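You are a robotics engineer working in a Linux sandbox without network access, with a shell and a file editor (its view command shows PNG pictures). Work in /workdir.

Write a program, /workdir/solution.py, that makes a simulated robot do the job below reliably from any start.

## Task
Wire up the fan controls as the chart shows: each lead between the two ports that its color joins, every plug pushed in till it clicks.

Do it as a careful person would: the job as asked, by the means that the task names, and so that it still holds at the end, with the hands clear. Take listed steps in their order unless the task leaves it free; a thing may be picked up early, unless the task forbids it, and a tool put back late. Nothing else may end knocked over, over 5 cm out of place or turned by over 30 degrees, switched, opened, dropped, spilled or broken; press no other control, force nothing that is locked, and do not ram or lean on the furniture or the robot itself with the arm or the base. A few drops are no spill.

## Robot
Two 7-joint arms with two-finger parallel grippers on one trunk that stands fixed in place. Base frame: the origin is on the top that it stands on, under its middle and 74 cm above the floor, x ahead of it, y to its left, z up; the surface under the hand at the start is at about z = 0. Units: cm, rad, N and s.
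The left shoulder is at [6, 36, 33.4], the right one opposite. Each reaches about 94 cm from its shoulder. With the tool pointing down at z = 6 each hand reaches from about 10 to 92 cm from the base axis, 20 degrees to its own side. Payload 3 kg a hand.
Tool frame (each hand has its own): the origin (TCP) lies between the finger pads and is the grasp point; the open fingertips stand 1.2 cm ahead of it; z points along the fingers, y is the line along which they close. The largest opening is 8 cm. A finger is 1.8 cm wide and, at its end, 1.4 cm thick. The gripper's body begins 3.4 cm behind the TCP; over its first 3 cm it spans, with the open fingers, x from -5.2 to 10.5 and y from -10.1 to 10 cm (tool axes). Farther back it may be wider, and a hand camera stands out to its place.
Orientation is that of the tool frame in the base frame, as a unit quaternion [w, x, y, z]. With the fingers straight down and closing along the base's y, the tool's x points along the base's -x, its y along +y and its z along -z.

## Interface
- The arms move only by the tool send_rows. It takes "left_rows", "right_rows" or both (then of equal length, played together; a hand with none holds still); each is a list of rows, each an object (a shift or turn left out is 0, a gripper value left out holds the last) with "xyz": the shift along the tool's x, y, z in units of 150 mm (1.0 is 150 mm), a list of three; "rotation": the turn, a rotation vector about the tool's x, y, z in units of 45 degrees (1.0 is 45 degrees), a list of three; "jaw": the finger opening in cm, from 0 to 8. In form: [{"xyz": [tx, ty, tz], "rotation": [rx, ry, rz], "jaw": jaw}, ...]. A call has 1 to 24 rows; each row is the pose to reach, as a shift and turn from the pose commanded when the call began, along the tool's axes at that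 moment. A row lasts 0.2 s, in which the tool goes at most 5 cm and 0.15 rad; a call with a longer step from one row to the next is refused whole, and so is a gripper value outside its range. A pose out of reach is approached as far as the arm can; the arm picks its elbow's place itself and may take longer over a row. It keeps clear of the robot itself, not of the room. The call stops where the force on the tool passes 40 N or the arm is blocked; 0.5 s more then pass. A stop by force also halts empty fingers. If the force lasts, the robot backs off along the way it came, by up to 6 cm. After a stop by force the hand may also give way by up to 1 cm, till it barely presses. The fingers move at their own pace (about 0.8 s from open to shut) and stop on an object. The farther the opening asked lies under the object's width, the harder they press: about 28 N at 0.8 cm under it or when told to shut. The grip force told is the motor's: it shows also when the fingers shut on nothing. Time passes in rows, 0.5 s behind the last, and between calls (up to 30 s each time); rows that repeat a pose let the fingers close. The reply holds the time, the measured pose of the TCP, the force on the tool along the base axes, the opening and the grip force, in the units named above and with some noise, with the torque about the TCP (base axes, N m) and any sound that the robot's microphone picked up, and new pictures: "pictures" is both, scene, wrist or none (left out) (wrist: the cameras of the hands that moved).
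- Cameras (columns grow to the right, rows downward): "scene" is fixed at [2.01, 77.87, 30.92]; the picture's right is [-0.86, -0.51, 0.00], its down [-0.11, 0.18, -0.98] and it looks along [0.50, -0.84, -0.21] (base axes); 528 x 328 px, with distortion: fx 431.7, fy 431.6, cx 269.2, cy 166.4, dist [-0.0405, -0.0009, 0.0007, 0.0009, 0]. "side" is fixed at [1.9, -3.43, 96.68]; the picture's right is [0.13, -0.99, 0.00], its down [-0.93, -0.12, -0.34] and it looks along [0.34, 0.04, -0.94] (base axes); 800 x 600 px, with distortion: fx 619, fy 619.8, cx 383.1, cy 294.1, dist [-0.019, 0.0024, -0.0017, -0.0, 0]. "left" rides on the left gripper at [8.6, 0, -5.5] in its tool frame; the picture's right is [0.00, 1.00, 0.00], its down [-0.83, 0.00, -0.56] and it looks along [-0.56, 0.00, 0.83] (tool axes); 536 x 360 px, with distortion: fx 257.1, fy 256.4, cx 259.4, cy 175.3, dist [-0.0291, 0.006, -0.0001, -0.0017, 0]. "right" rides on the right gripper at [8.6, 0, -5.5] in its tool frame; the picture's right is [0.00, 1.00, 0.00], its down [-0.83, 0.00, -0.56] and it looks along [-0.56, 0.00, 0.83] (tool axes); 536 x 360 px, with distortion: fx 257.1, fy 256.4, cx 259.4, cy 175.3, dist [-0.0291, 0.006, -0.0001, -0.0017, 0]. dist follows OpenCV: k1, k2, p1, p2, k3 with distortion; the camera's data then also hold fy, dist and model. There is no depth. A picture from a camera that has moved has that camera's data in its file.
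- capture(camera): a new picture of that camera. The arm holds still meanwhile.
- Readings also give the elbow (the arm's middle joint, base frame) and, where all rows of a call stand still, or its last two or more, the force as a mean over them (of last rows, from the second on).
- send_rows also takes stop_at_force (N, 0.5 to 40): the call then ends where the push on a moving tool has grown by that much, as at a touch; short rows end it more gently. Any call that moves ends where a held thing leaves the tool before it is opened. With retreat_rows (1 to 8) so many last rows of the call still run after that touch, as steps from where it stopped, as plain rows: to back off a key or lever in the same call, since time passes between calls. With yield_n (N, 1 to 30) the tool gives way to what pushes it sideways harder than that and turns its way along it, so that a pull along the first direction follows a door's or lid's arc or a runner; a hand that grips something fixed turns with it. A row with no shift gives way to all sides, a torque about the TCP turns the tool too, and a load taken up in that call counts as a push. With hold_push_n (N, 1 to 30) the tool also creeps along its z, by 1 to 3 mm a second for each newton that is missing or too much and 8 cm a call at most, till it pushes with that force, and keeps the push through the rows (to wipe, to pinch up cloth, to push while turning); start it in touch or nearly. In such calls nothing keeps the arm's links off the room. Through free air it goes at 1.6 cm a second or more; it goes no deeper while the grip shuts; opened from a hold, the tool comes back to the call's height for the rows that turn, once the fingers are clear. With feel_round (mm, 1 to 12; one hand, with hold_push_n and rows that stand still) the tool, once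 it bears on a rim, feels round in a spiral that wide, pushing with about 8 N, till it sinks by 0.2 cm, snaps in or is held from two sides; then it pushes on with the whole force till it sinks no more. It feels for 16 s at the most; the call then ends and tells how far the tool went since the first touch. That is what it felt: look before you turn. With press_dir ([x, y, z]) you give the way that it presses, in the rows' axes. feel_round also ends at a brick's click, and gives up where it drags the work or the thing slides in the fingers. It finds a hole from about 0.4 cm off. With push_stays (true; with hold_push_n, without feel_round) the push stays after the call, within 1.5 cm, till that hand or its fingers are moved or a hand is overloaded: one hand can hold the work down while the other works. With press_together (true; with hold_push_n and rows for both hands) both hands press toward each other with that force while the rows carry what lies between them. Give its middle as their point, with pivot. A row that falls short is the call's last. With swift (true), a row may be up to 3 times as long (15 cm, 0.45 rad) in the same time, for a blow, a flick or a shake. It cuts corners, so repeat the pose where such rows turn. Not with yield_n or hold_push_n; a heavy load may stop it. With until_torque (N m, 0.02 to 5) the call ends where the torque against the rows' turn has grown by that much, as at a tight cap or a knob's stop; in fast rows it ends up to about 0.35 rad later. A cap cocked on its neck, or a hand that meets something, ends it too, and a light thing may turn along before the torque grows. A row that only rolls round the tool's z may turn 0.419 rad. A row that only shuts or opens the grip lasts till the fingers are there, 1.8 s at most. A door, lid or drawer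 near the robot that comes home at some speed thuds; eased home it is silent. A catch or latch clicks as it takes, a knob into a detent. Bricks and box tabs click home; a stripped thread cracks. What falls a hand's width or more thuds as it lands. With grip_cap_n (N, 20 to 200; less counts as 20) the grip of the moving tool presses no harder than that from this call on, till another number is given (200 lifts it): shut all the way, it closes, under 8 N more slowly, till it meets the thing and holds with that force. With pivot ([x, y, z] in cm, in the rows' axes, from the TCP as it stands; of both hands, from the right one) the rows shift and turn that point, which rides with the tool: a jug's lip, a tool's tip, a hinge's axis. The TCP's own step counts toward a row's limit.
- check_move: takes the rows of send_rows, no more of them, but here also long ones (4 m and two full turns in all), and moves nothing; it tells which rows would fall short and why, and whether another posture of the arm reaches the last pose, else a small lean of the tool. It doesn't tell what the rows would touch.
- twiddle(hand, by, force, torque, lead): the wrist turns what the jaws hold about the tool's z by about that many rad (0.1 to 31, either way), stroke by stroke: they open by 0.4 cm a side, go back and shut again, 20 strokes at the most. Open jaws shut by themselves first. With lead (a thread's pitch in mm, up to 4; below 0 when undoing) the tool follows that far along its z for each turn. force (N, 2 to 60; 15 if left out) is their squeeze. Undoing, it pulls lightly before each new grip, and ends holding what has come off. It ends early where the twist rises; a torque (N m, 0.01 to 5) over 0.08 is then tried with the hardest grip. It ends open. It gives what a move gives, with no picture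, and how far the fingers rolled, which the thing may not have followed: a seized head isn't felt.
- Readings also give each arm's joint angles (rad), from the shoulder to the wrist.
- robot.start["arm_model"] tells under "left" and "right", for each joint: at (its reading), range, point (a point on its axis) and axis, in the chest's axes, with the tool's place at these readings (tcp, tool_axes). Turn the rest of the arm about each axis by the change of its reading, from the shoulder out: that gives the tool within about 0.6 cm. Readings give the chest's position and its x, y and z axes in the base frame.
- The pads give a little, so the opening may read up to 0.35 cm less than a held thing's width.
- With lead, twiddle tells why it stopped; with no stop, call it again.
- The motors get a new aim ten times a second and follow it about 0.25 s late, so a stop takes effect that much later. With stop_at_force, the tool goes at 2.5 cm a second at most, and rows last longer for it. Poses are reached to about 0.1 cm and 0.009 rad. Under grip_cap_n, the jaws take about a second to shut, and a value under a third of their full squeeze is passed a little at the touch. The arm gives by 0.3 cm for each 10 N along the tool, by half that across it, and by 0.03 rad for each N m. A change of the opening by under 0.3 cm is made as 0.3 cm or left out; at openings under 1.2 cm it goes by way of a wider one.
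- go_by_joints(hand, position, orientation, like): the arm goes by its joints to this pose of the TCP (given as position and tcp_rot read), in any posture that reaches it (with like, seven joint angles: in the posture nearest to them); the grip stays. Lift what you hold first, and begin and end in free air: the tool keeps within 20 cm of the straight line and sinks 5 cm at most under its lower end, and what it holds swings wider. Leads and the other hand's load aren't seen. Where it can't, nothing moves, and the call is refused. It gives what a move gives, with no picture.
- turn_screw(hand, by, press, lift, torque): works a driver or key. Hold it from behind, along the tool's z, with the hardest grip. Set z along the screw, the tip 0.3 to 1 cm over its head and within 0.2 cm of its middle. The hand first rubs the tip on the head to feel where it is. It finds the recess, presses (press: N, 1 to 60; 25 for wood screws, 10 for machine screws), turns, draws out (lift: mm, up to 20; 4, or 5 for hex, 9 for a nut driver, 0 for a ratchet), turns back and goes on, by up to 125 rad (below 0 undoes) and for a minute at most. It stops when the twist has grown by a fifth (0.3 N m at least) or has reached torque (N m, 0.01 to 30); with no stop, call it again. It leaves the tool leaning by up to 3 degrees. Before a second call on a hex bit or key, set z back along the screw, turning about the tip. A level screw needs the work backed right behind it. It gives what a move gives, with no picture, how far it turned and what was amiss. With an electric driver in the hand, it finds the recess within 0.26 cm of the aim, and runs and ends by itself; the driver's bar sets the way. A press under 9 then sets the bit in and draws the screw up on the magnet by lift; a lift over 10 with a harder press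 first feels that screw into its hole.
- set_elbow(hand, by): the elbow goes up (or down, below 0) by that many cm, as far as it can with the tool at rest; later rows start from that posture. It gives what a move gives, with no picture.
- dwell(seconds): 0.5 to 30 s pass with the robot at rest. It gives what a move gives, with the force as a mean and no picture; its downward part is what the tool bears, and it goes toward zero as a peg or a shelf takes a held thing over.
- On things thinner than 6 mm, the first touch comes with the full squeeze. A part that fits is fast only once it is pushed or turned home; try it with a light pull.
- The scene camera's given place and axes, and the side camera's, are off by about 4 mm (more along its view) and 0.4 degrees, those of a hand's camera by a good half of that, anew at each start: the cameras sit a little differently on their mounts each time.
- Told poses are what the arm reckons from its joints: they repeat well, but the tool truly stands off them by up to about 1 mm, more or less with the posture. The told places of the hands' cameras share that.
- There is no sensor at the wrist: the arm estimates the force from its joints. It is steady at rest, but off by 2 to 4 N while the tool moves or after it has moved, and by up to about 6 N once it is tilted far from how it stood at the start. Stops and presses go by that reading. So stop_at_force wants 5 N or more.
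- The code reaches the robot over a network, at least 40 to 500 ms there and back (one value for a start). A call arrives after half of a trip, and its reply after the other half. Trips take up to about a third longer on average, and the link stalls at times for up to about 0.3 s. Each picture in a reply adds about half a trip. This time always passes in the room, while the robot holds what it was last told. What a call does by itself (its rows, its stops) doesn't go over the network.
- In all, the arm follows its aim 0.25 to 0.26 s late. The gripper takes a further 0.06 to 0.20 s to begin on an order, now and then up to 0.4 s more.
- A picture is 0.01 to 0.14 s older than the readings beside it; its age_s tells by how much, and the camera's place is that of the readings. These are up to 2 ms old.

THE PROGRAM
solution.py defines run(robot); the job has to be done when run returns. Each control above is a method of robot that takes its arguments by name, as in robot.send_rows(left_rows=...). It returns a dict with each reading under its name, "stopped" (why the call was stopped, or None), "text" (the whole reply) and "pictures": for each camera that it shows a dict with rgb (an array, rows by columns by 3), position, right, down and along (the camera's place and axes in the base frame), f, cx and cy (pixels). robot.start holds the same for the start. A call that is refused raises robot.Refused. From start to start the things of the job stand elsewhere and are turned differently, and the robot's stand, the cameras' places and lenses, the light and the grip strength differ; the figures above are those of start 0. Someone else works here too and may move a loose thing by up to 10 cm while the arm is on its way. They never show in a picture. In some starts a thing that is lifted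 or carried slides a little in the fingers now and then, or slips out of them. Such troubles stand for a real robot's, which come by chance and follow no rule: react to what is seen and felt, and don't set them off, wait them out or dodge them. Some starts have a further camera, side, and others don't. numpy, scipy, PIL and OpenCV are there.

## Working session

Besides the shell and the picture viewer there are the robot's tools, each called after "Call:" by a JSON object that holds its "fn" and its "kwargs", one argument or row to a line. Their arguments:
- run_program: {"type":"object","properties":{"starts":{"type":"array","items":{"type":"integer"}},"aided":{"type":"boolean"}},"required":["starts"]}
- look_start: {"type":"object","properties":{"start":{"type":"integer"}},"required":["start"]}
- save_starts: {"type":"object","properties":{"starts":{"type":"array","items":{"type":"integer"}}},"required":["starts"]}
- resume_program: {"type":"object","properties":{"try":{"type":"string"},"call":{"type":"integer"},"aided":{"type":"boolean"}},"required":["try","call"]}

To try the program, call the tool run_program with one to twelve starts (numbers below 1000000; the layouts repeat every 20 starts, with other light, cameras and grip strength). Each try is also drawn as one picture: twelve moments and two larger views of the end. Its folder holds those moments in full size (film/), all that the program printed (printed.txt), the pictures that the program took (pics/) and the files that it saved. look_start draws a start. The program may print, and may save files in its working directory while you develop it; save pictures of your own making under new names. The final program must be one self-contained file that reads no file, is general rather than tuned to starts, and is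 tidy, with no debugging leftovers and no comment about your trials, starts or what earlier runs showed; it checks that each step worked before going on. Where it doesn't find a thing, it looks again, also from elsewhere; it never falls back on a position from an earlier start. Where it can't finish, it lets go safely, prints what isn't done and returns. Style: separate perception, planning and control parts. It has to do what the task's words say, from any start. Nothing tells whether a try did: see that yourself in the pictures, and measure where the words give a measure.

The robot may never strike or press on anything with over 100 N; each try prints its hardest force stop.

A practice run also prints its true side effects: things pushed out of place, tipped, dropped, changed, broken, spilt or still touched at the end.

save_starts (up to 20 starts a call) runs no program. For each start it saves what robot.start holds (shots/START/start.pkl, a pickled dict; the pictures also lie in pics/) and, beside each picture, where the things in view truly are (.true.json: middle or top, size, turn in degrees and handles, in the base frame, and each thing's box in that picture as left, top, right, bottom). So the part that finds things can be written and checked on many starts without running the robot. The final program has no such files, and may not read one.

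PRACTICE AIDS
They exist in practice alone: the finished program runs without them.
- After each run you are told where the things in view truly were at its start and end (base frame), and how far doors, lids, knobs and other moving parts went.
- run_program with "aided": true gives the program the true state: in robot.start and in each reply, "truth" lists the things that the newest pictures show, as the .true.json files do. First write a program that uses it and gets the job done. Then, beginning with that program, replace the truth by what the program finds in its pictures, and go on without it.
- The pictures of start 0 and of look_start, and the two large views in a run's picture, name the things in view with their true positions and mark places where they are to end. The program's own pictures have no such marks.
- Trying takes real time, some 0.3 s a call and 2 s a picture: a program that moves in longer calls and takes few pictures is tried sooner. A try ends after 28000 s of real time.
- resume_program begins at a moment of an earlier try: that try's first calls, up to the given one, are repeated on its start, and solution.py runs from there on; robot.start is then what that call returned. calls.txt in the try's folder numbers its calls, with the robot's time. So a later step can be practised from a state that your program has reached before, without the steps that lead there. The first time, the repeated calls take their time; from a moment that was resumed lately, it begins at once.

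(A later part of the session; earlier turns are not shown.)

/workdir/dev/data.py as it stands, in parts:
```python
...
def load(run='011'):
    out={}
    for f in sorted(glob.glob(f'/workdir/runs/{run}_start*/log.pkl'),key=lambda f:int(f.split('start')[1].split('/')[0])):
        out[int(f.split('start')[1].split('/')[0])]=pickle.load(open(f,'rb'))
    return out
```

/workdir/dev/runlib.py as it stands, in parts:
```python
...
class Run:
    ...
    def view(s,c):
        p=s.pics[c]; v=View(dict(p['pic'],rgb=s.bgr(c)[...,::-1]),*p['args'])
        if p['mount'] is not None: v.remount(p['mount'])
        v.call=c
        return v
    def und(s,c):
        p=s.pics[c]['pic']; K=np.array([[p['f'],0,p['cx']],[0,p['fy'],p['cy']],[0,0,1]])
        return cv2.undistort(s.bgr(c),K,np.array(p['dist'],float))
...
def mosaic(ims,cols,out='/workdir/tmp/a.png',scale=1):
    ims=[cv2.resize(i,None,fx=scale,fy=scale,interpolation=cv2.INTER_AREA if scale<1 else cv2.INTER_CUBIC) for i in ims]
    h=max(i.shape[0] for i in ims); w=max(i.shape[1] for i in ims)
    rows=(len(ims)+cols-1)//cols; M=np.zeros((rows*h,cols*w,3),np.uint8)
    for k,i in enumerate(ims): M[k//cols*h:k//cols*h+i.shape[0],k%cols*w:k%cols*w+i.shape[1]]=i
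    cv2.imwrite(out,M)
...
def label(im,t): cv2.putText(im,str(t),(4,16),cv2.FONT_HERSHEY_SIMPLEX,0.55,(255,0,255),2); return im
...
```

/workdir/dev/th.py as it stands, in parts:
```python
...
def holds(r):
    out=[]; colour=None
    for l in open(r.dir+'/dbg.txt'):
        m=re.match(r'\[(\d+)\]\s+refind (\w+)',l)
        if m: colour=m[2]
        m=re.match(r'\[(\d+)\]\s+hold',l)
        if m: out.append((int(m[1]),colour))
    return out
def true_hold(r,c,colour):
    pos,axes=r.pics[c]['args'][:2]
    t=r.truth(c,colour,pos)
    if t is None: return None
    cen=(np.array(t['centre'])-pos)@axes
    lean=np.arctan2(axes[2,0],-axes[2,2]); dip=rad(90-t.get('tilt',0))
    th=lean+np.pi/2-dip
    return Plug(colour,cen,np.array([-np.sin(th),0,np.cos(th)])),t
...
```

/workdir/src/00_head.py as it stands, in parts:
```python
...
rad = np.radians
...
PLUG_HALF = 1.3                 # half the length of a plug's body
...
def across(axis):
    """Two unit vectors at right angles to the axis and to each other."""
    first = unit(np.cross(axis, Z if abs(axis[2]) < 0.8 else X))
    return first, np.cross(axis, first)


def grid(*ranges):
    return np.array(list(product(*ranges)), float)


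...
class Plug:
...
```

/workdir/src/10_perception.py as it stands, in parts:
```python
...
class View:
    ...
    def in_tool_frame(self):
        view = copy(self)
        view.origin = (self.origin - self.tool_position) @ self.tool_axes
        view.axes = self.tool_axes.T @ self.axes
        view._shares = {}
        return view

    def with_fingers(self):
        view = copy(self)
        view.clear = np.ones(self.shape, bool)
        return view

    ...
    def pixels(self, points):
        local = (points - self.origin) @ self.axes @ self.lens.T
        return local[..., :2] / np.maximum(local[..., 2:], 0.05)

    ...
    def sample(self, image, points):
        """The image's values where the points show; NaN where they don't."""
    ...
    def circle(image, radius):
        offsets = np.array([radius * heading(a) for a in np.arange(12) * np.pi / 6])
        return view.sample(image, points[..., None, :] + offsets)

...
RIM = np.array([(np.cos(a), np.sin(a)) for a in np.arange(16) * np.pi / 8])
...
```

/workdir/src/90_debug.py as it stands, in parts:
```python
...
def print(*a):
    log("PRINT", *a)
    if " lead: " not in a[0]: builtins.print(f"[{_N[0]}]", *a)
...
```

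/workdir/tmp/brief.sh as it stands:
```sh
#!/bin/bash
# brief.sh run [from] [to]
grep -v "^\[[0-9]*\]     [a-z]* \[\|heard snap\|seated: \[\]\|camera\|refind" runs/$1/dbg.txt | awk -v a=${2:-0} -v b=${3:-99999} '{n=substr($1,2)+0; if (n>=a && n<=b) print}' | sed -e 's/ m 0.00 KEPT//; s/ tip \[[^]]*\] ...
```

```bash
cd /workdir && ls runs/014_start12 runs/014_start12/film && cat dev/lib.py && tmp/brief.sh 014_start12 | head -120
```

```text
runs/014_start12:
calls.txt
dbg.pkl
dbg.txt
film
film.png
pics
printed.txt
solution.py

runs/014_start12/film:
00_0s.png
01_28s.png
02_62s.png
03_100s.png
04_148s.png
05_184s.png
06_257s.png
07_327s.png
08_454s.png
09_563s.png
10_734s.png
11_801s.png
import sys,time,pickle,json,glob,os
sys.path.insert(0,'/workdir/dev')
exec(''.join(open('/workdir/src/'+f).read() for f in ('00_head.py','10_perception.py','20_planning.py','30_control.py')))
np.set_printoptions(precision=2,suppress=True,linewidth=220)
[36] SURVEY right t=67 filled [] views [32, 34, 36]
[36] MOVE right cost 0.8 blue [33.79 19.25 0.55] yaw 90 dip 5 m 0.89 -> port 3 towards [ 32.44 -16.96 0. ] by None
[46] hold [-0.29 0. 1.05] th 72 true [-0.11 -0.05 1.06] w 1.17 pose [33.86 16.66 11.55] [88. 15.] dip 33 err [-0.04 0.18 -0.04] true dip 30
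[49] hold [-0.29 0. 1.05] th 72 true [-0.12 0.05 1.02] w 1.17 pose [26.54 7.75 12.52] [ 0. 72.] dip 90 err [ 0.03 -0.05 -0.18] true dip 87
[49] hole [25.82 7.53] shift [-0.04 -0.14]
[64] press True at [26.84 7.5 ] grip 40.4: 1.36/1 1.20/2 1.08/1 0.97/2 0.88/4 0.78/8 0.70/9 0.65/13 0.56/16 0.54/18 0.50/21 0.24/19 0.11/20
[72] SURVEY right t=123 filled [3] views [68, 70, 72]
[72] seated: [('blu', [25.9, 7.5, 4.8], 4)]
[72] MOVE left cost -2.0 blue [ 32.42 -16.48 0.76] yaw -73 dip 23 m 0.87 -> port 4 towards [25.87 7.68 6.8 ] by None
[85] hold [-0.33 -0. 1.38] th 72 true [-0.34 -0.11 1.07] w 1.14 pose [ 32.09 -14.41 12.22] [-71. 15.] dip 33 err [ 0.08 0.12 -0.29] true dip 27
[88] hold [-0.33 -0. 1.38] th 72 true [-0.29 -0.07 1.14] w 1.14 pose [26.89 -0.33 12.74] [-0. 72.] dip 90 err [-0.21 0.07 -0.11] true dip 84
[88] hole [25.88 -0.42] shift [ 0.02 -0.08]
[95] press False at [27.12 -0.44] grip 41.0: 1.30/-1 1.21/-1 1.04/-1 1.03/2 1.03/10
[103] press False at [27.3 -0.45] grip 40.9: 1.38/-2 1.26/-2 1.07/-2 1.05/2 1.04/6 1.04/14
[118] press True at [26.91 -0.45] grip 40.7: 1.36/-1 1.21/-2 1.07/-1 0.98/2 0.91/4 0.81/7 0.74/8 0.67/12 0.62/16 0.56/19 0.35/18 0.23/18 0.15/22
[126] SURVEY left t=200 filled [3, 4] views [122, 124, 126]
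[126] seated: [('blu', [25.9, -0.5, 4.8], 4)]
[126] MOVE right cost 2.4 red [43.12 19.08 0.43] yaw 90 dip 1 m 0.91 -> port 1 towards [37.08 -5.22 0. ] by None
[136] PRINT red lead: the fingers came down on something
[144] SURVEY right t=234 filled [3, 4] views [140, 142, 144]
[144] MOVE left cost 3.2 red [ 42.74 -17.12 0.32] yaw -90 dip -1 m 0.89 -> port 0 towards [44. 10.96 0. ] by [ 47.67 -20.82 0. ]
[156] hold [-0.38 -0. 1.02] th 72 true [-0.48 -0.03 0.98] w 1.17 pose [ 43.03 -14.49 11.47] [-90. 15.] dip 32 err [ 0.03 0.11 -0.01] true dip 32
[160] hold [-0.38 -0. 1.02] th 72 true [-0.37 -0.03 1.03] w 1.17 pose [26.43 27.06 12.67] [30. 72.] dip 90 err [-0.01 0.03 -0. ] true dip 89
[160] hole [25.84 26.46] shift [-0.05 -0.25]
[173] press True at [26.67 26.92] grip 41.1: 1.38/0 1.26/0 1.12/1 0.99/3 0.93/4 0.77/7 0.68/9 0.55/10 0.43/10 0.29/10 0.26/16
[181] SURVEY left t=300 filled [0, 3, 4] views [177, 179, 181]
[181] seated: [('red', [25.9, 26.5, 4.7], 2)]
[181] MOVE left cost -1.7 red [41.51 10.8 0.44] yaw -18 dip 1 m 0.91 -> port 1 towards [25.89 26.71 6.8 ] by None
[191] hold [-0.36 -0. 1.05] th 72 true [-0.78 -0.1 1.15] w 1.17 pose [39. 11.73 11.51] [-18. 15.] dip 33 err [-0.33 0.21 0.2 ] true dip 33
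[193] hold [-0.36 -0. 1.05] th 72 true [-0.74 -0.03 1.19] w 1.14 pose [26.6 17.73 12.67] [-0. 72.] dip 90 err [0.01 0.03 0.4 ] true dip 89
[193] hole [25.83 17.56] shift [-0.05 -0.12]
[203] press True at [26.73 17.54] grip 41.0: 1.42/3 1.29/5 1.19/6 1.12/10 1.07/13 0.95/14 0.74/13 0.67/16
[211] SURVEY left t=348 filled [0, 1, 3, 4] views [207, 209, 211]
[211] seated: [('red', [25.9, 17.5, 4.8], 4), ('red', [26.0, 26.5, 4.7], 2)]
[211] MOVE left cost 2.7 yellow [46.08 19.18 0.41] yaw 90 dip 1 m 0.90 -> push [-4.25 -0.01] [0.15 0. ]
[214] heard None stopped stopped in row 11 (left hand): the force on the tool passed its limit at 40 N 
[223] SURVEY left t=374 filled [0, 1, 3, 4] views [219, 221, 223]
[223] MOVE right cost 1.9 yellow [41.89 18.79 0.36] yaw 103 dip 3 m 0.90 -> port 7 towards [ 45.58 -17.01 0. ] by None
[236] hold [-0.38 0. 1.08] th 72 true [-0.28 -0.02 1. ] w 1.19 pose [42.48 16.39 11.54] [103. 15.] dip 34 err [-0.03 0.07 -0.1 ] true dip 33
[239] hold [-0.38 0. 1.08] th 72 true [-0.18 0.03 1.05] w 1.19 pose [ 26.43 -15.05 12.6 ] [30. 72.] dip 90 err [ 0.05 -0.01 -0.2 ] true dip 89
[239] hole [ 25.91 -15.46] shift [ 0.06 -0.09]
[252] press True at [ 26.79 -15.03] grip 41.0: 1.37/1 1.21/1 0.99/1 0.91/2 0.78/4 0.67/6 0.59/8 0.49/10 0.32/9 0.15/9 0.06/10
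[260] SURVEY right t=435 filled [0, 1, 3, 4, 7] views [256, 258, 260]
[260] seated: [('yel', [26.0, -15.5, 4.7], 1)]
[260] MOVE right cost -1.5 yellow [ 46.32 -20.85 0.52] yaw 20 dip 14 m 0.79 -> port 8 towards [ 25.84 -15.38 6.8 ] by None
[269] hold [-0.47 -0. 0.65] th 72 true [-0.52 0. 0.51] w 1.19 pose [ 44.15 -21.62 11.33] [19. 15.] dip 33 err [-0.08 -0.03 -0.11] true dip 38
[271] hold [-0.47 -0. 0.65] th 72 true [-0.52 -0.04 0.46] w 1.19 pose [ 25.68 -24.33 12.67] [10. 64.] dip 82 err [-0.19 0. -0.03] true dip 87
[271] hole [ 25.88 -24.47] shift [ 0.02 -0.11]
[284] press True at [ 26.08 -24.47] grip 41.2: 1.33/0 1.19/0 1.11/1 0.94/3 0.85/5 0.78/9 0.70/11 0.62/15 0.49/16 0.29/16 0.27/17
[292] SURVEY right t=483 filled [0, 1, 3, 4, 7, 8] views [288, 290, 292]
[292] seated: [('yel', [25.9, -24.5, 4.8], 3)]
[292] MOVE left cost 0.3 green [ 39.93 -10.65 0.45] yaw -88 dip 5 m 0.89 -> port 9 towards [38.95 -0.86 0. ] by None
[304] hold [-0.36 0. 1.02] th 72 true [-0.4 -0.09 1.01] w 1.14 pose [40.09 -8.07 11.48] [-89. 15.] dip 33 err [0.09 0.05 0. ] true dip 33
[307] hold [-0.36 0. 1.02] th 72 true [-0.26 0.02 1.17] w 1.14 pose [ 39.03 -25.81 12.71] [60. 72.] dip 90 err [ 0.1 0.14 -0.05] true dip 89
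[307] hole [ 38.71 -26.58] shift [ 0.06 -0.22]
[317] press False at [ 39.19 -25.83] grip 40.8: 1.39/-1 1.21/-1 1.07/0 1.02/1 0.93/4 0.87/6 0.79/8 0.77/10
[332] press True at [ 39.22 -25.78] grip 41.1: 1.31/-1 1.17/-1 1.09/1 1.01/2 0.91/4 0.87/6 0.82/8 0.73/10 0.68/13 0.63/15 0.46/15 0.30/15 0.21/16
[340] SURVEY left t=557 filled [0, 1, 3, 4, 7, 8, 9] views [336, 338, 340]
[340] seated: [('gre', [38.8, -26.6, 4.8], 3)]
[340] MOVE right cost 0.3 green [35.19 -1.67 0.54] yaw 74 dip -12 m 0.86 -> push [ 4.08 -1.2 ] [163.64 0. ]
[356] SURVEY right t=596 filled [0, 1, 3, 4, 7, 8, 9] views [352, 354, 356]
[356] MOVE right cost -1.8 green [39.13 -2.35 0.43] yaw 57 dip -4 m 0.88 -> port 6 towards [ 38.65 -26.36 6.8 ] by None
[366] hold [-0.38 0. 1.05] th 72 true [-0.24 0.04 1.02] w 1.19 pose [37.75 -4.49 11.55] [57. 15.] dip 33 err [ 0.1 0.09 -0.06] true dip 33
[368] hold [-0.38 0. 1.05] th 72 true [-0.27 0.05 1.01] w 1.19 pose [ 26.58 -10.35 12.57] [-0. 72.] dip 90 err [-0. -0.05 -0.12] true dip 90
[368] hole [ 25.83 -10.46] shift [-0.03 -0.11]
[383] press True at [ 26.78 -10.49] grip 41.0: 1.29/1 1.21/1 1.00/1 0.92/4 0.82/5 0.76/8 0.67/12 0.59/15 0.54/17 0.51/21 0.27/19 0.11/19 0.11/25
[391] SURVEY right t=648 filled [0, 1, 3, 4, 6, 7, 8, 9] views [387, 389, 391]
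[391] seated: [('gre', [25.9, -10.5, 4.8], 3)]
[391] MOVE right cost 3.2 black [49.67 19.31 0.45] yaw 90 dip 3 m 0.82 -> push [-8.25 -0.03] [ 0.18 -12. ]
[403] SURVEY right t=674 filled [0, 1, 3, 4, 6, 7, 8, 9] views [399, 401, 403]
[403] MOVE right cost 0.6 black [41.47 17.8 0.5 ] yaw 120 dip 2 m 0.83 -> port 2 towards [41.8 -7.23 0. ] by None
[414] hold [-0.35 0. 1.06] th 72 true [0.01 0.01 0.98] w 1.19 pose [42.88 15.73 11.55] [121. 15.] dip 33 err [-0.16 0.29 -0.16] true dip 32
[417] hold [-0.35 0. 1.06] th 72 true [ 0.12 -0. 0.92] w 1.19 pose [26.6 12.76 12.57] [10. 72.] dip 90 err [ 0.02 0. -0.49] true dip 89
[417] hole [25.88 12.54] shift [ 0.01 -0.14]
[434] press True at [26.8 12.68] grip 41.4: 1.34/1 1.17/1 1.05/2 0.91/2 0.72/2 0.66/3 0.56/6 0.50/9 0.43/10 0.36/13 0.27/17 0.22/19 0.02/17 -0.09/17 -0.18/19
[442] SURVEY right t=734 filled [0, 1, 2, 3, 4, 6, 7, 8, 9] views [438, 440, 442]
[442] seated: [('bla', [25.9, 12.5, 4.8], 2)]
[442] MOVE left cost -1.7 black [41.03 -7.25 0.25] yaw -27 dip -0 m 0.75 -> port 5 towards [25.87 12.68 6.8 ] by None
[454] hold [-0.35 0. 1.02] th 72 true [-0.41 -0.12 1.06] w 1.14 pose [38.75 -6.14 11.53] [-25. 15.] dip 33 err [0.01 0.12 0.05] true dip 33
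[456] hold [-0.35 0. 1.02] th 72 true [-0.44 0. 1.02] w 1.14 pose [26.54 -5.41 12.63] [-0. 72.] dip 89 err [-0.02 -0. 0.08] true dip 89
[456] hole [25.85 -5.41] shift [-0.01 -0.07]
[466] press False at [26.8 -5.47] grip 40.5: 1.41/-1 1.31/-1 1.15/2 1.05/4 0.98/6 0.89/8 0.81/12 0.79/14
[479] press True at [26.81 -5.46] grip 40.9: 1.31/-1 1.23/0 1.08/2 1.01/4 0.96/6 0.84/8 0.79/11 0.72/14 0.52/12 0.39/13 0.32/14
[487] SURVEY left t=797 filled [0, 1, 2, 3, 4, 5, 6, 7, 8, 9] views [483, 485, 487]
[487] seated: [('bla', [26.0, 12.5, 4.8], 1), ('bla', [25.9, -5.5, 4.8], 3)]
[489] PRINT All five leads are plugged in.
[489] END [('blu', [25.9, 7.5, 4.8]), ('blu', [25.9, -0.5, 4.8]), ('gre', [25.9, -10.5, 4.8]), ('gre', [38.8, -26.6, 4.8]), ('red', [25.9, 17.5, 4.8]), ('red', [26.0, 26.5, 4.7]), ('yel', [26.0, -15.5, 4.7]), (
```

View /workdir/start0/pics/000_side.png

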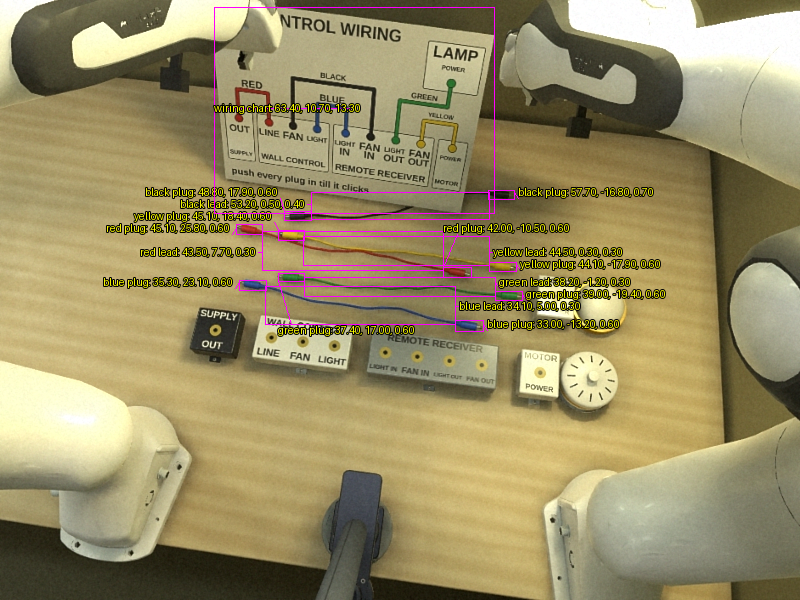

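```bash
cd /workdir && ls shots/0 shots/0/pics; python - <<'E'
import json,glob
for n in range(20):
    T={}
    for f in glob.glob(f'/workdir/shots/{n}/pics/*.true.json'):
        d=json.load(open(f)); d=d if isinstance(d,list) else d['things']
        for t in d: T[(t['name'],tuple(t.get('centre',t.get('top',[]))))]=t
    s=''
    for col in ('blue','green','red','yellow','black'):
        P=sorted([k[1] for k in T if k[0]==col+' plug'],key=lambda p:-p[1])
        s+=f' {col[:3]} '+' '.join(f'({p[0]:.0f},{p[1]:.0f}'+(f',z{p[2]:.1f})' if p[2]>0.8 else ')') for p in P)
    ch=[ (k[1],t.get('turn')) for k,t in T.items() if 'chart' in k[0]]
    print(n,s,ch[0][0][:2] if ch else None, 'side' if glob.glob(f'/workdir/shots/{n}/pics/*side.png') else '')
print(set(k[0] for k in T))
E
cat runs/014_start12/printed.txt | tail -20
```

```text
shots/0:
pics
start.pkl

shots/0/pics:
000_left.json
000_left.png
000_left.true.json
000_right.json
000_right.png
000_right.true.json
000_scene.json
000_scene.png
000_scene.true.json
000_side.json
000_side.png
000_side.true.json
0  blu (35,23) (33,-13) gre (37,17) (39,-19) red (45,26) (42,-10) yel (45,18) (44,-18) bla (49,18) (58,-17) (63.4, 10.7) side
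1  blu (35,11) (46,-23) gre (35,27) (39,-9) red (42,18) (41,-19) yel (40,24) (45,-12) bla (49,8) (55,-27) (62.3, 4.7) side
2  blu (35,16) (34,-21) gre (39,14) (38,-23) red (43,14) (43,-22) yel (45,21) (45,-16) bla (48,11) (55,-24) (63.1, 4.2) side
3  blu (34,19) (32,-17) gre (40,27) (46,-7) red (43,21) (41,-16) yel (44,10) (52,-25) bla (49,7) (48,-29) (62.1, 8.1) side
4  blu (33,19) (34,-17) gre (38,17) (37,-19) red (37,24) (41,-12) yel (46,10) (47,-27) bla (49,25) (48,-12) (62.9, 6.8) side
5  blu (34,22) (35,-14) gre (38,20) (39,-16) red (43,11) (46,-25) yel (45,19) (42,-16) bla (44,27) (48,-9) (62.2, 5.9) side
6  blu (35,22) (32,-14) gre (37,13) (33,-23) red (42,17) (41,-20) yel (42,30) (46,-5) bla (49,8) (45,-28) (62.7, 13.5) side
7  blu (34,25) (36,-11) gre (39,11) (48,-24) red (40,26) (43,-10) yel (44,12) (45,-25) bla (48,21) (52,-15) (63.7, 10.7) side
8  blu (35,22) (35,-15) gre (38,22) (39,-14) red (43,19) (43,-17) yel (46,12) (49,-24) bla (50,12) (53,-24) (63.2, 8.8) side
9  blu (35,19) (34,-17) gre (41,19) (38,-17) red (35,26) (42,-8) yel (46,26) (46,-11) bla (50,21) (49,-15) (63.0, -1.0) side
10  blu (33,14) (32,-22) gre (38,18) (39,-18) red (43,14) (43,-22) yel (45,2) (55,-32) bla (51,12) (47,-23) (64.0, -3.8) side
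11  blu (33,22) (36,-14) gre (38,23) (39,-13) red (41,23) (43,-14) yel (46,13) (61,-17) bla (49,21) (50,-15) (63.5, 6.6) side
12  blu (34,19) (33,-17) gre (40,26) (40,-11) red (43,19) (43,-17) yel (46,19) (46,-17) bla (50,19) (50,-17) (62.3, -0.8) side
13  blu (35,15) (34,-21) gre (39,20) (40,-16) red (44,20) (44,-16) yel (48,12) (41,-23) bla (48,8) (49,-28) (63.4, 7.8) side
14  blu (34,21) (33,-16) gre (22,-5,z4.0) (46,-27) red (39,21) (41,-15) yel (46,21) (46,-16) bla (50,19) (50,-17) (62.7, 7.9) side
15  blu (33,22) (36,-15) gre (39,19) (39,-17) red (43,26) (43,-10) yel (45,8) (53,-28) bla (50,19) (49,-17) (63.6, 0.7) side
16  blu (34,26) (33,-10) gre (38,17) (33,-19) red (42,21) (42,-16) yel (44,10) (50,-26) bla (47,23) (44,-13) (62.1, 7.5) side
17  blu (35,21) (34,-15) gre (39,22) (37,-14) red (43,22) (42,-15) yel (46,12) (50,-24) bla (48,19) (47,-17) (62.7, 9.2) side
18  blu (35,20) (34,-13) gre (38,18) (38,-19) red (34,30) (32,-6) yel (40,26) (46,-10) bla (49,16) (52,-20) (63.0, 10.6) side
19  blu (34,13) (33,-24) gre (35,8) (40,-28) red (43,9) (43,-27) yel (39,16) (44,-19) bla (50,17) (48,-20) (63.4, -6.4) side
{'black lead', 'black plug', 'red plug', 'blue plug', 'green plug', 'blue lead', 'green lead', 'red lead', 'yellow lead', 'yellow plug', 'wiring chart'}
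[489] All five leads are plugged in.
real 865 s, cpu 90 s
```

View /workdir/runs/014_start12/film.png

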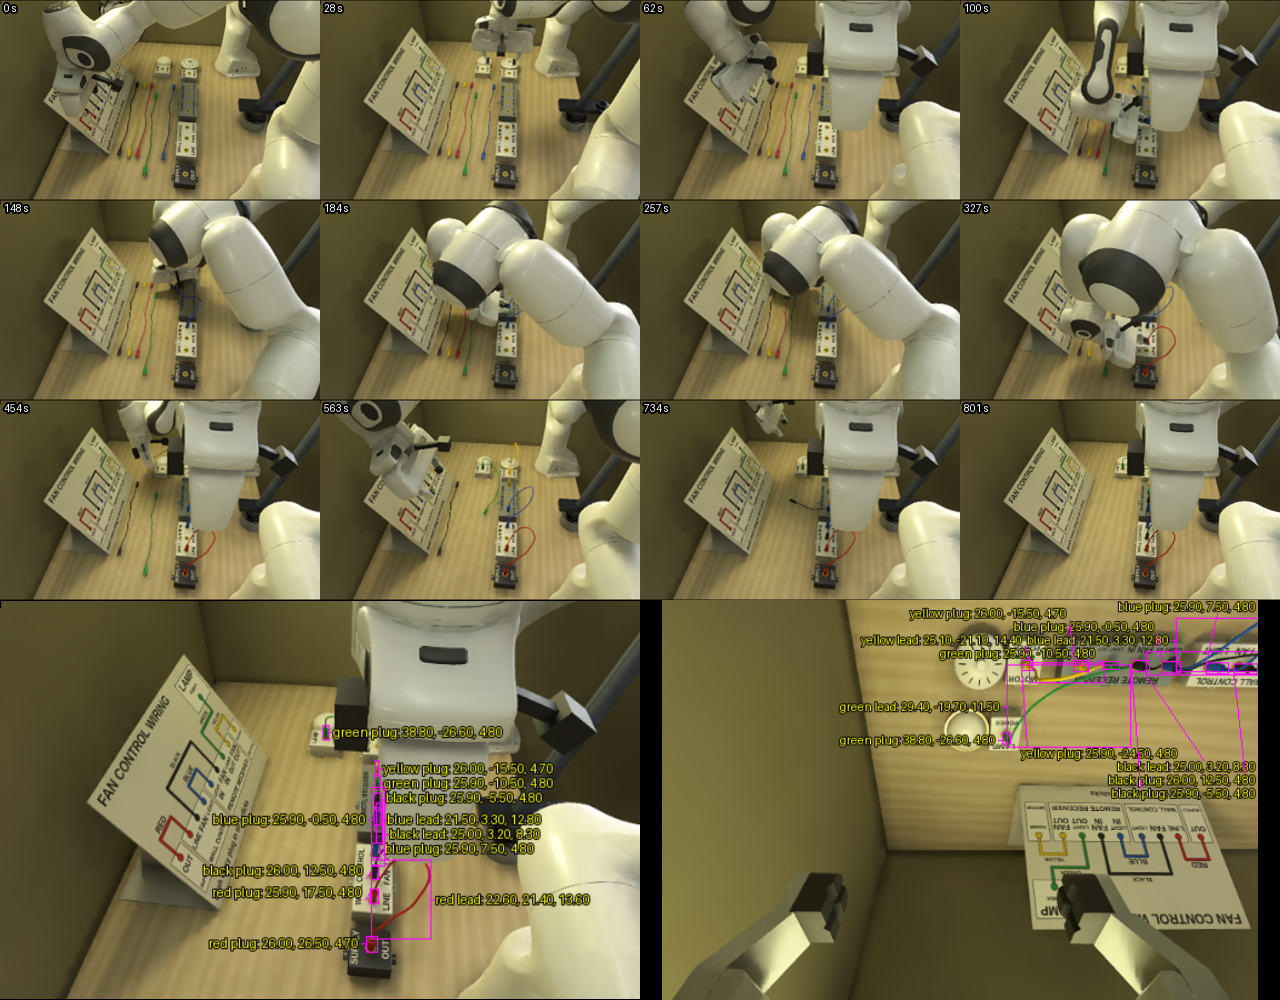

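```bash
cd /workdir/dev && cat > th2.py <<'E'
from th import *
sel=[]
for name in ('014_start4','014_start8','014_start12','014_start17'):
    r=Run(name)
    for c,colour in holds(r):
        h=true_hold(r,c,colour)
        if h is None: continue
        h,t=h
        pos,axes=r.pics[c]['args'][:2]; lean=np.degrees(np.arctan2(axes[2,0],-axes[2,2]))
        sel.append((name,c,colour,lean,h,r))
if __name__=='__main__':
    ims=[]
    pick=[s for s in sel if s[3]>50]
    print(len(sel),len(pick))
    pick=pick[int(sys.argv[1])::2][:12]
    for name,c,colour,lean,h,r in pick:
        v=r.view(c).in_tool_frame(); im=r.und(c)
        cx,cy=v.pixels(np.array([0,0,1.0])).astype(int)
        x0,y0,S=cx-30,cy-45,4
        im=cv2.resize(im[y0:y0+100,x0:x0+60],None,fx=S,fy=S,interpolation=cv2.INTER_CUBIC)
        im=(255*(im/255)**0.6).astype(np.uint8)
        for along,col in ((1.3,(0,255,255)),(-1.3,(255,255,0))):
            p=v.pixels(h.centre+along*h.axis+0.62*RIM@across(h.axis))
            for q in p: cv2.circle(im,(int((q[0]-x0+.5)*S),int((q[1]-y0+.5)*S)),1,col,-1)
        ims.append(label(im,f"{name[9:]} {c} {np.degrees(np.arctan2(-h.axis[0],h.axis[2])):.0f}"))
    mosaic(ims,6)
E
python th2.py 0
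```

```text
70 35
```

View /workdir/tmp/a.png

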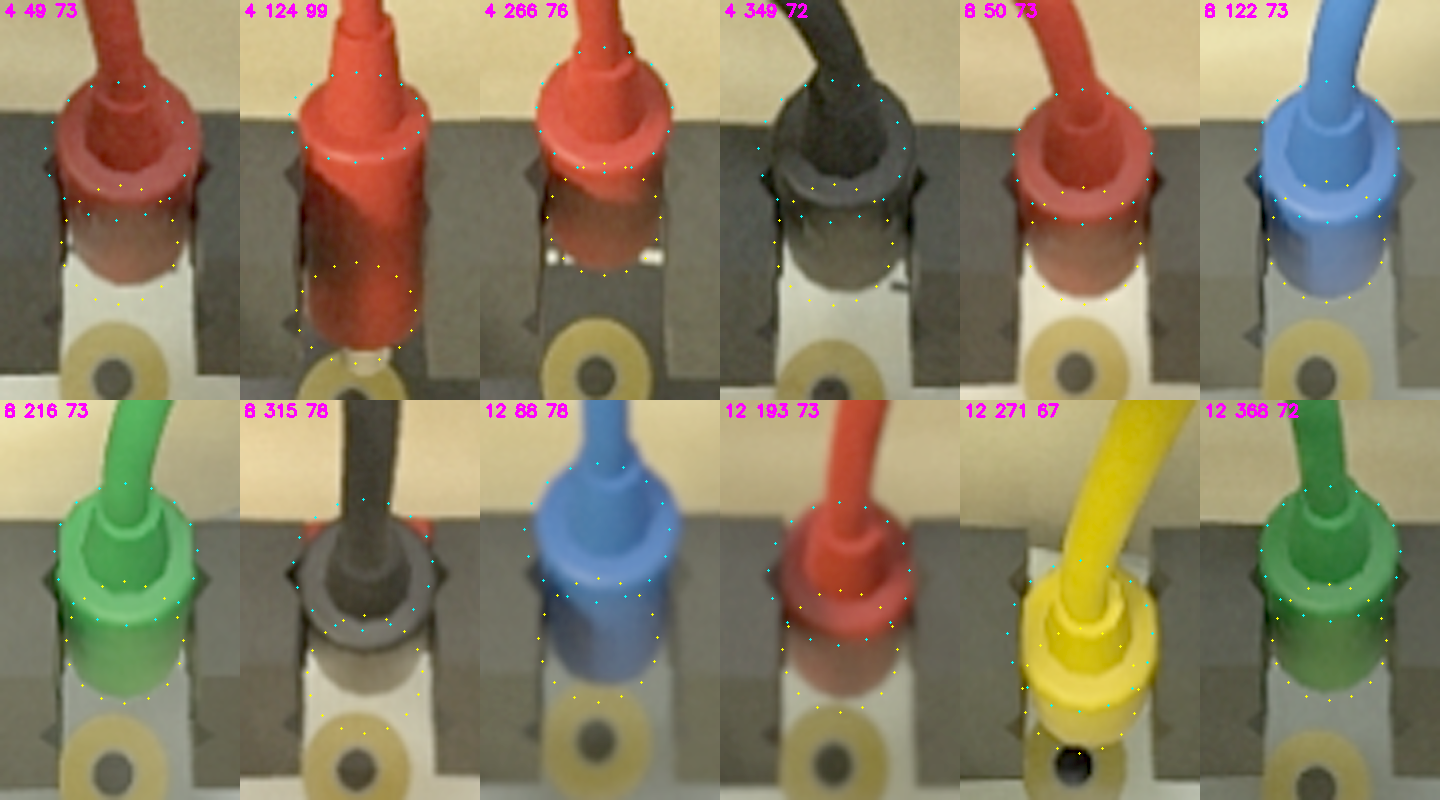

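```bash
cd /workdir/dev && cat > th3.py <<'E'
from th2 import *
import re
R_REAR,R_FRONT,FRONT=0.62,0.55,1.25
def find_held(view, guess, rgb):
    view = view.in_tool_frame().with_fingers()
    light = cv2.GaussianBlur(np.sqrt(rgb), (0, 0), 0.7)
    front = rad(np.linspace(-60, 60, 13))
    rear = rad(np.concatenate([np.linspace(-135, -75, 7), np.linspace(-55, 55, 9), np.linspace(75, 135, 7)]))
    angles = np.concatenate([front, rear])
    along = np.where(np.arange(len(angles)) < len(front), FRONT, -PLUG_HALF)
    radius = np.where(along > 0, R_FRONT, R_REAR)
    weight = np.where(along > 0, 1 / len(front), 1 / len(rear))
    first = np.array([0, 0, 0, np.arctan2(-guess.axis[0], guess.axis[2])])
    pivot = guess.centre - 0.5 * guess.axis
    def place(values):
        angle = values[..., 3]
        axis = np.stack([-np.sin(angle), 0 * angle, np.cos(angle)], axis=-1)
        return pivot + values[..., :3] @ [guess.axis, Y, np.cross(Y, guess.axis)] + 0.5 * axis, axis
    def scores(values):
        centre, axis = place(values)
        out = np.cos(angles)[:, None] * np.cross(Y, axis)[:, None] + np.sin(angles)[:, None] * Y
        rims = centre[:, None] + along[:, None] * axis[:, None] + radius[:, None] * out
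        step = np.linalg.norm(view.sample(light, rims + 0.045 * out) - view.sample(light, rims - 0.045 * out), axis=-1)
        step = np.nan_to_num(step)
        return (step / (step + G0)) @ weight
    def cost(values):
        return (((values - first) / PRIOR) ** 2).sum(axis=1) ** 0.5 * 0.02
    best = first
    for k, (a, y, b, t) in enumerate((((-0.4, 0, 0.4), (-0.05, 0.05), np.arange(-0.8, 0.81, 0.04), np.arange(-30, 41, 1.2)),
                       (np.arange(-0.3, 0.31, 0.1), np.arange(-0.075, 0.08, 0.025), np.arange(-0.12, 0.13, 0.02), np.arange(-2, 2.1, 0.5)))):
        tries = best + grid(a, y, b, rad(t))
        s = scores(tries)
        i = (s - cost(tries)).argmax(); best = tries[i]
    return Plug(guess.colour, *place(best), s[i]), best
G0=1.0; PRIOR=np.array([0.15,0.1,0.2,rad(6)])
def prior(r,c,colour):
    for l in open(r.dir+'/dbg.txt'):
        m=re.match(r'\[%d\]\s+hold \[(.*?)\].* th (\d+)'%c,l)
        if m:
            th=rad(float(m[2])); return Plug(colour,np.array(m[1].split(),float),np.array([-np.sin(th),0,np.cos(th)]))
TH=lambda h:np.degrees(np.arctan2(-h.axis[0],h.axis[2]))
if __name__=='__main__':
    ims=[];E=[]
    for name,c,colour,lean,h,r in sel:
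        v=r.view(c); g=prior(r,c,colour); t=time.time()
        f,best=find_held(v,g,r.und(c).astype(np.float32)); t=time.time()-t
        n=np.cross(Y,h.axis)
        e=[(f.centre-h.centre)@h.axis,(f.centre-h.centre)@n,TH(f)-TH(h),(g.centre-h.centre)@h.axis,(g.centre-h.centre)@n,TH(g)-TH(h)]
        E.append(e+[lean])
        if lean>50 and len(sys.argv)>1: print(name[9:],c,colour[:3],'m %.2f y %.2f'%(f.match,f.centre[1]),np.array(e),'th %.0f'%TH(f))
        v=v.in_tool_frame(); im=r.und(c)
        cx,cy=v.pixels(np.array([0,0,1.0])).astype(int)
        x0,y0,S=cx-26,cy-42,2
        im=cv2.resize(im[y0:y0+92,x0:x0+52],None,fx=S,fy=S,interpolation=cv2.INTER_CUBIC)
        im=(255*(im/255)**0.6).astype(np.uint8)
        for along,R,col in ((FRONT,R_FRONT,(0,255,255)),(-1.3,R_REAR,(255,255,0))):
            for q in v.pixels(f.centre+along*f.axis+R*RIM@across(f.axis)): im[int((q[1]-y0+.5)*S),int((q[0]-x0+.5)*S)]=col
        ims.append(label(im,c))
    E=np.array(E); print(t,np.median(E,axis=0),1.48*np.median(abs(E-np.median(E,axis=0)),axis=0))
    mosaic(ims,14)
E
python th3.py v
```

```text
4 49 red m 1.36 y 0.03 [ -0.22   0.7  -28.28   0.14   0.02  -0.68] th 44
4 89 yel m 1.36 y 0.03 [-0.09 -0.16  5.24  0.01 -0.01 -0.76] th 78
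4 124 red m 1.40 y -0.02 [  0.33  -0.75   0.49  -0.1   -0.2  -26.61] th 99Traceback (most recent call last):
  File "/workdir/dev/th3.py", line 57, in <module>
    for q in v.pixels(f.centre+along*f.axis+R*RIM@across(f.axis)): im[int((q[1]-y0+.5)*S),int((q[0]-x0+.5)*S)]=col
                                                                   ~~^^^^^^^^^^^^^^^^^^^^^^^^^^^^^^^^^^^^^^^^^
IndexError: index 192 is out of bounds for axis 0 with size 184
```

View /workdir/tmp/a.png

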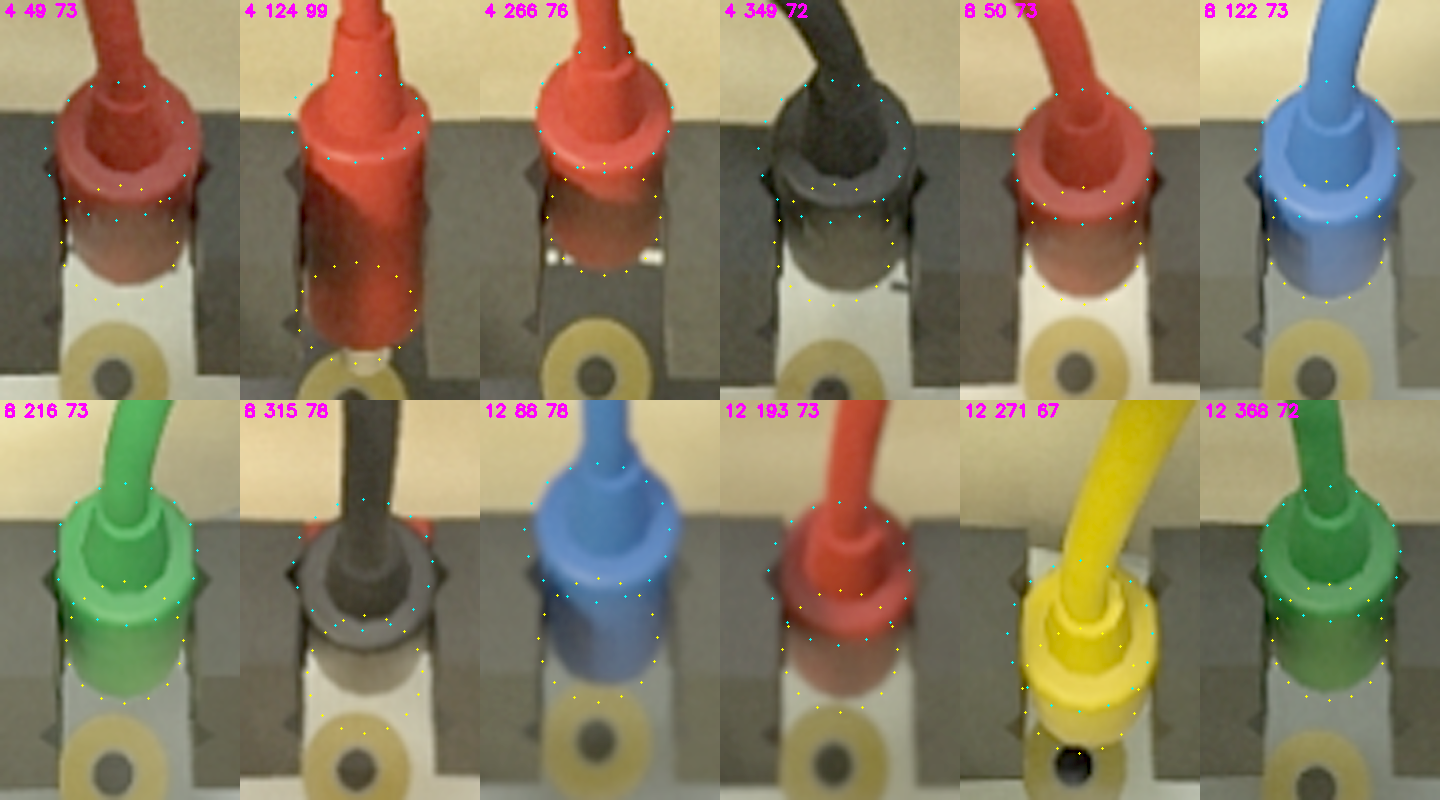

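```bash
cd /workdir/dev && sed -i 's/out = np.cos(angles)\[:, None\] \* np.cross(Y, axis)/out = np.cos(angles)[:, None] * np.cross(axis, Y)/; s/: im\[int((q\[1\]-y0+.5)\*S),int((q\[0\]-x0+.5)\*S)\]=col/: im[min(int((q[1]-y0+.5)*S),183),int((q[0]-x0+.5)*S)]=col/' th3.py && python th3.py v
```

```text
4 49 red m 1.64 y 0.03 [ 0.04  0.13  1.72  0.14  0.02 -0.68] th 74
4 89 yel m 1.71 y 0.03 [ 0.01 -0.04  0.44  0.01 -0.01 -0.76] th 73
4 124 red m 1.50 y 0.00 [ -0.18  -0.16  -2.11  -0.1   -0.2  -26.61] th 96
4 201 gre m 1.54 y 0.03 [ 0.11  0.14  1.52  0.    0.33 -2.08] th 76
4 266 red m 1.50 y 0.00 [ 0.11  0.01  0.94  0.11 -0.04 -3.86] th 77
4 303 yel m 1.56 y 0.03 [-0.09  0.05  0.54 -0.09  0.05  0.04] th 72
4 349 bla m 1.60 y 0.03 [0.09 0.1  2.45 0.29 0.08 0.05] th 74
4 389 bla m 1.51 y -0.02 [ 0.02  0.01  0.97  0.02  0.02 -1.43] th 74
8 50 red m 1.66 y 0.00 [ 0.05  0.01  1.21  0.05  0.01 -0.69] th 74
8 88 red m 1.56 y -0.05 [-0.74 -0.72 19.09 -0.27  0.02 -5.61] th 97
8 122 blu m 1.52 y 0.03 [ 0.06 -0.02  0.59  0.06 -0.04 -1.31] th 74
8 163 bla m 1.56 y 0.00 [ 0.03 -0.02  1.18 -0.06 -0.08 -4.82] th 78
8 216 gre m 1.47 y 0.00 [ 0.05  0.01  0.9   0.05 -0.02 -1.  ] th 74
8 267 blu m 1.65 y 0.00 [ 0.02  0.04  0.77  0.11  0.22 -5.43] th 78
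8 315 bla m 1.52 y 0.03 [ -0.13  -0.14 -17.32  -0.06   0.21  -6.02] th 61
12 49 blu m 1.61 y 0.03 [ 0.07  0.05  0.17  0.17 -0.02 -3.43] th 76
12 88 blu m 1.50 y 0.00 [ 0.09  0.11  0.89  0.09  0.23 -5.61] th 78
12 160 red m 1.46 y 0.00 [ -0.02   0.46 -13.67   0.    -0.01  -1.17] th 59
12 193 red m 1.47 y 0.05 [-0.3  -0.2  -9.76 -0.4  -0.02 -0.86] th 63
12 239 yel m 1.66 y 0.08 [ 0.2  -0.08  0.53  0.2  -0.03 -0.67] th 73
12 271 yel m 1.60 y 0.05 [0.11 0.01 1.63 0.03 0.19 4.73] th 69
12 307 gre m 1.62 y 0.05 [ 0.04  0.01  0.55  0.05 -0.17 -1.15] th 74
12 368 gre m 1.55 y 0.03 [ 0.11  0.05  1.22  0.11  0.   -0.18] th 73
12 417 bla m 1.62 y 0.00 [ 0.39  0.07  2.15  0.49 -0.01 -0.95] th 75
12 456 bla m 1.39 y 0.05 [-0.08  0.1   0.88 -0.08  0.02 -1.02] th 74
17 50 red m 1.58 y 0.00 [-0.05 -0.04  1.86 -0.05 -0.05 -1.04] th 75
17 95 red m 1.47 y 0.05 [-0.48 -0.55 16.12 -0.23  0.2  -7.18] th 95
17 136 yel m 1.67 y 0.00 [ 0.05  0.01  0.52  0.05 -0.06 -0.68] th 73
17 199 yel m 1.55 y 0.05 [  0.03   0.66 -24.14   0.18   0.03  -1.34] th 49
17 250 bla m 1.49 y 0.00 [-0.   -0.04  1.29 -0.   -0.04 -0.61] th 74
17 283 bla m 1.51 y 0.03 [-0.06  0.07  0.88 -0.06  0.02 -1.02] th 74
17 321 gre m 1.54 y -0.05 [-0.06 -0.06  2.3  -0.05 -0.07 -0.1 ] th 74
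17 367 blu m 1.51 y 0.00 [ 0.03 -0.04  1.83  0.03 -0.08 -0.77] th 75
17 430 blu m 1.46 y -0.02 [-0.05 -0.06  0.43 -0.05 -0.07 -0.77] th 73
17 464 gre m 1.62 y 0.00 [-0.02  0.04  0.57 -0.02 -0.01 -1.13] th 74
0.26597070693969727 [ 0.02  0.01  0.86  0.01  0.01 -0.78 39.83] [ 0.1   0.09  0.72  0.11  0.06  0.97 37.1 ]
```

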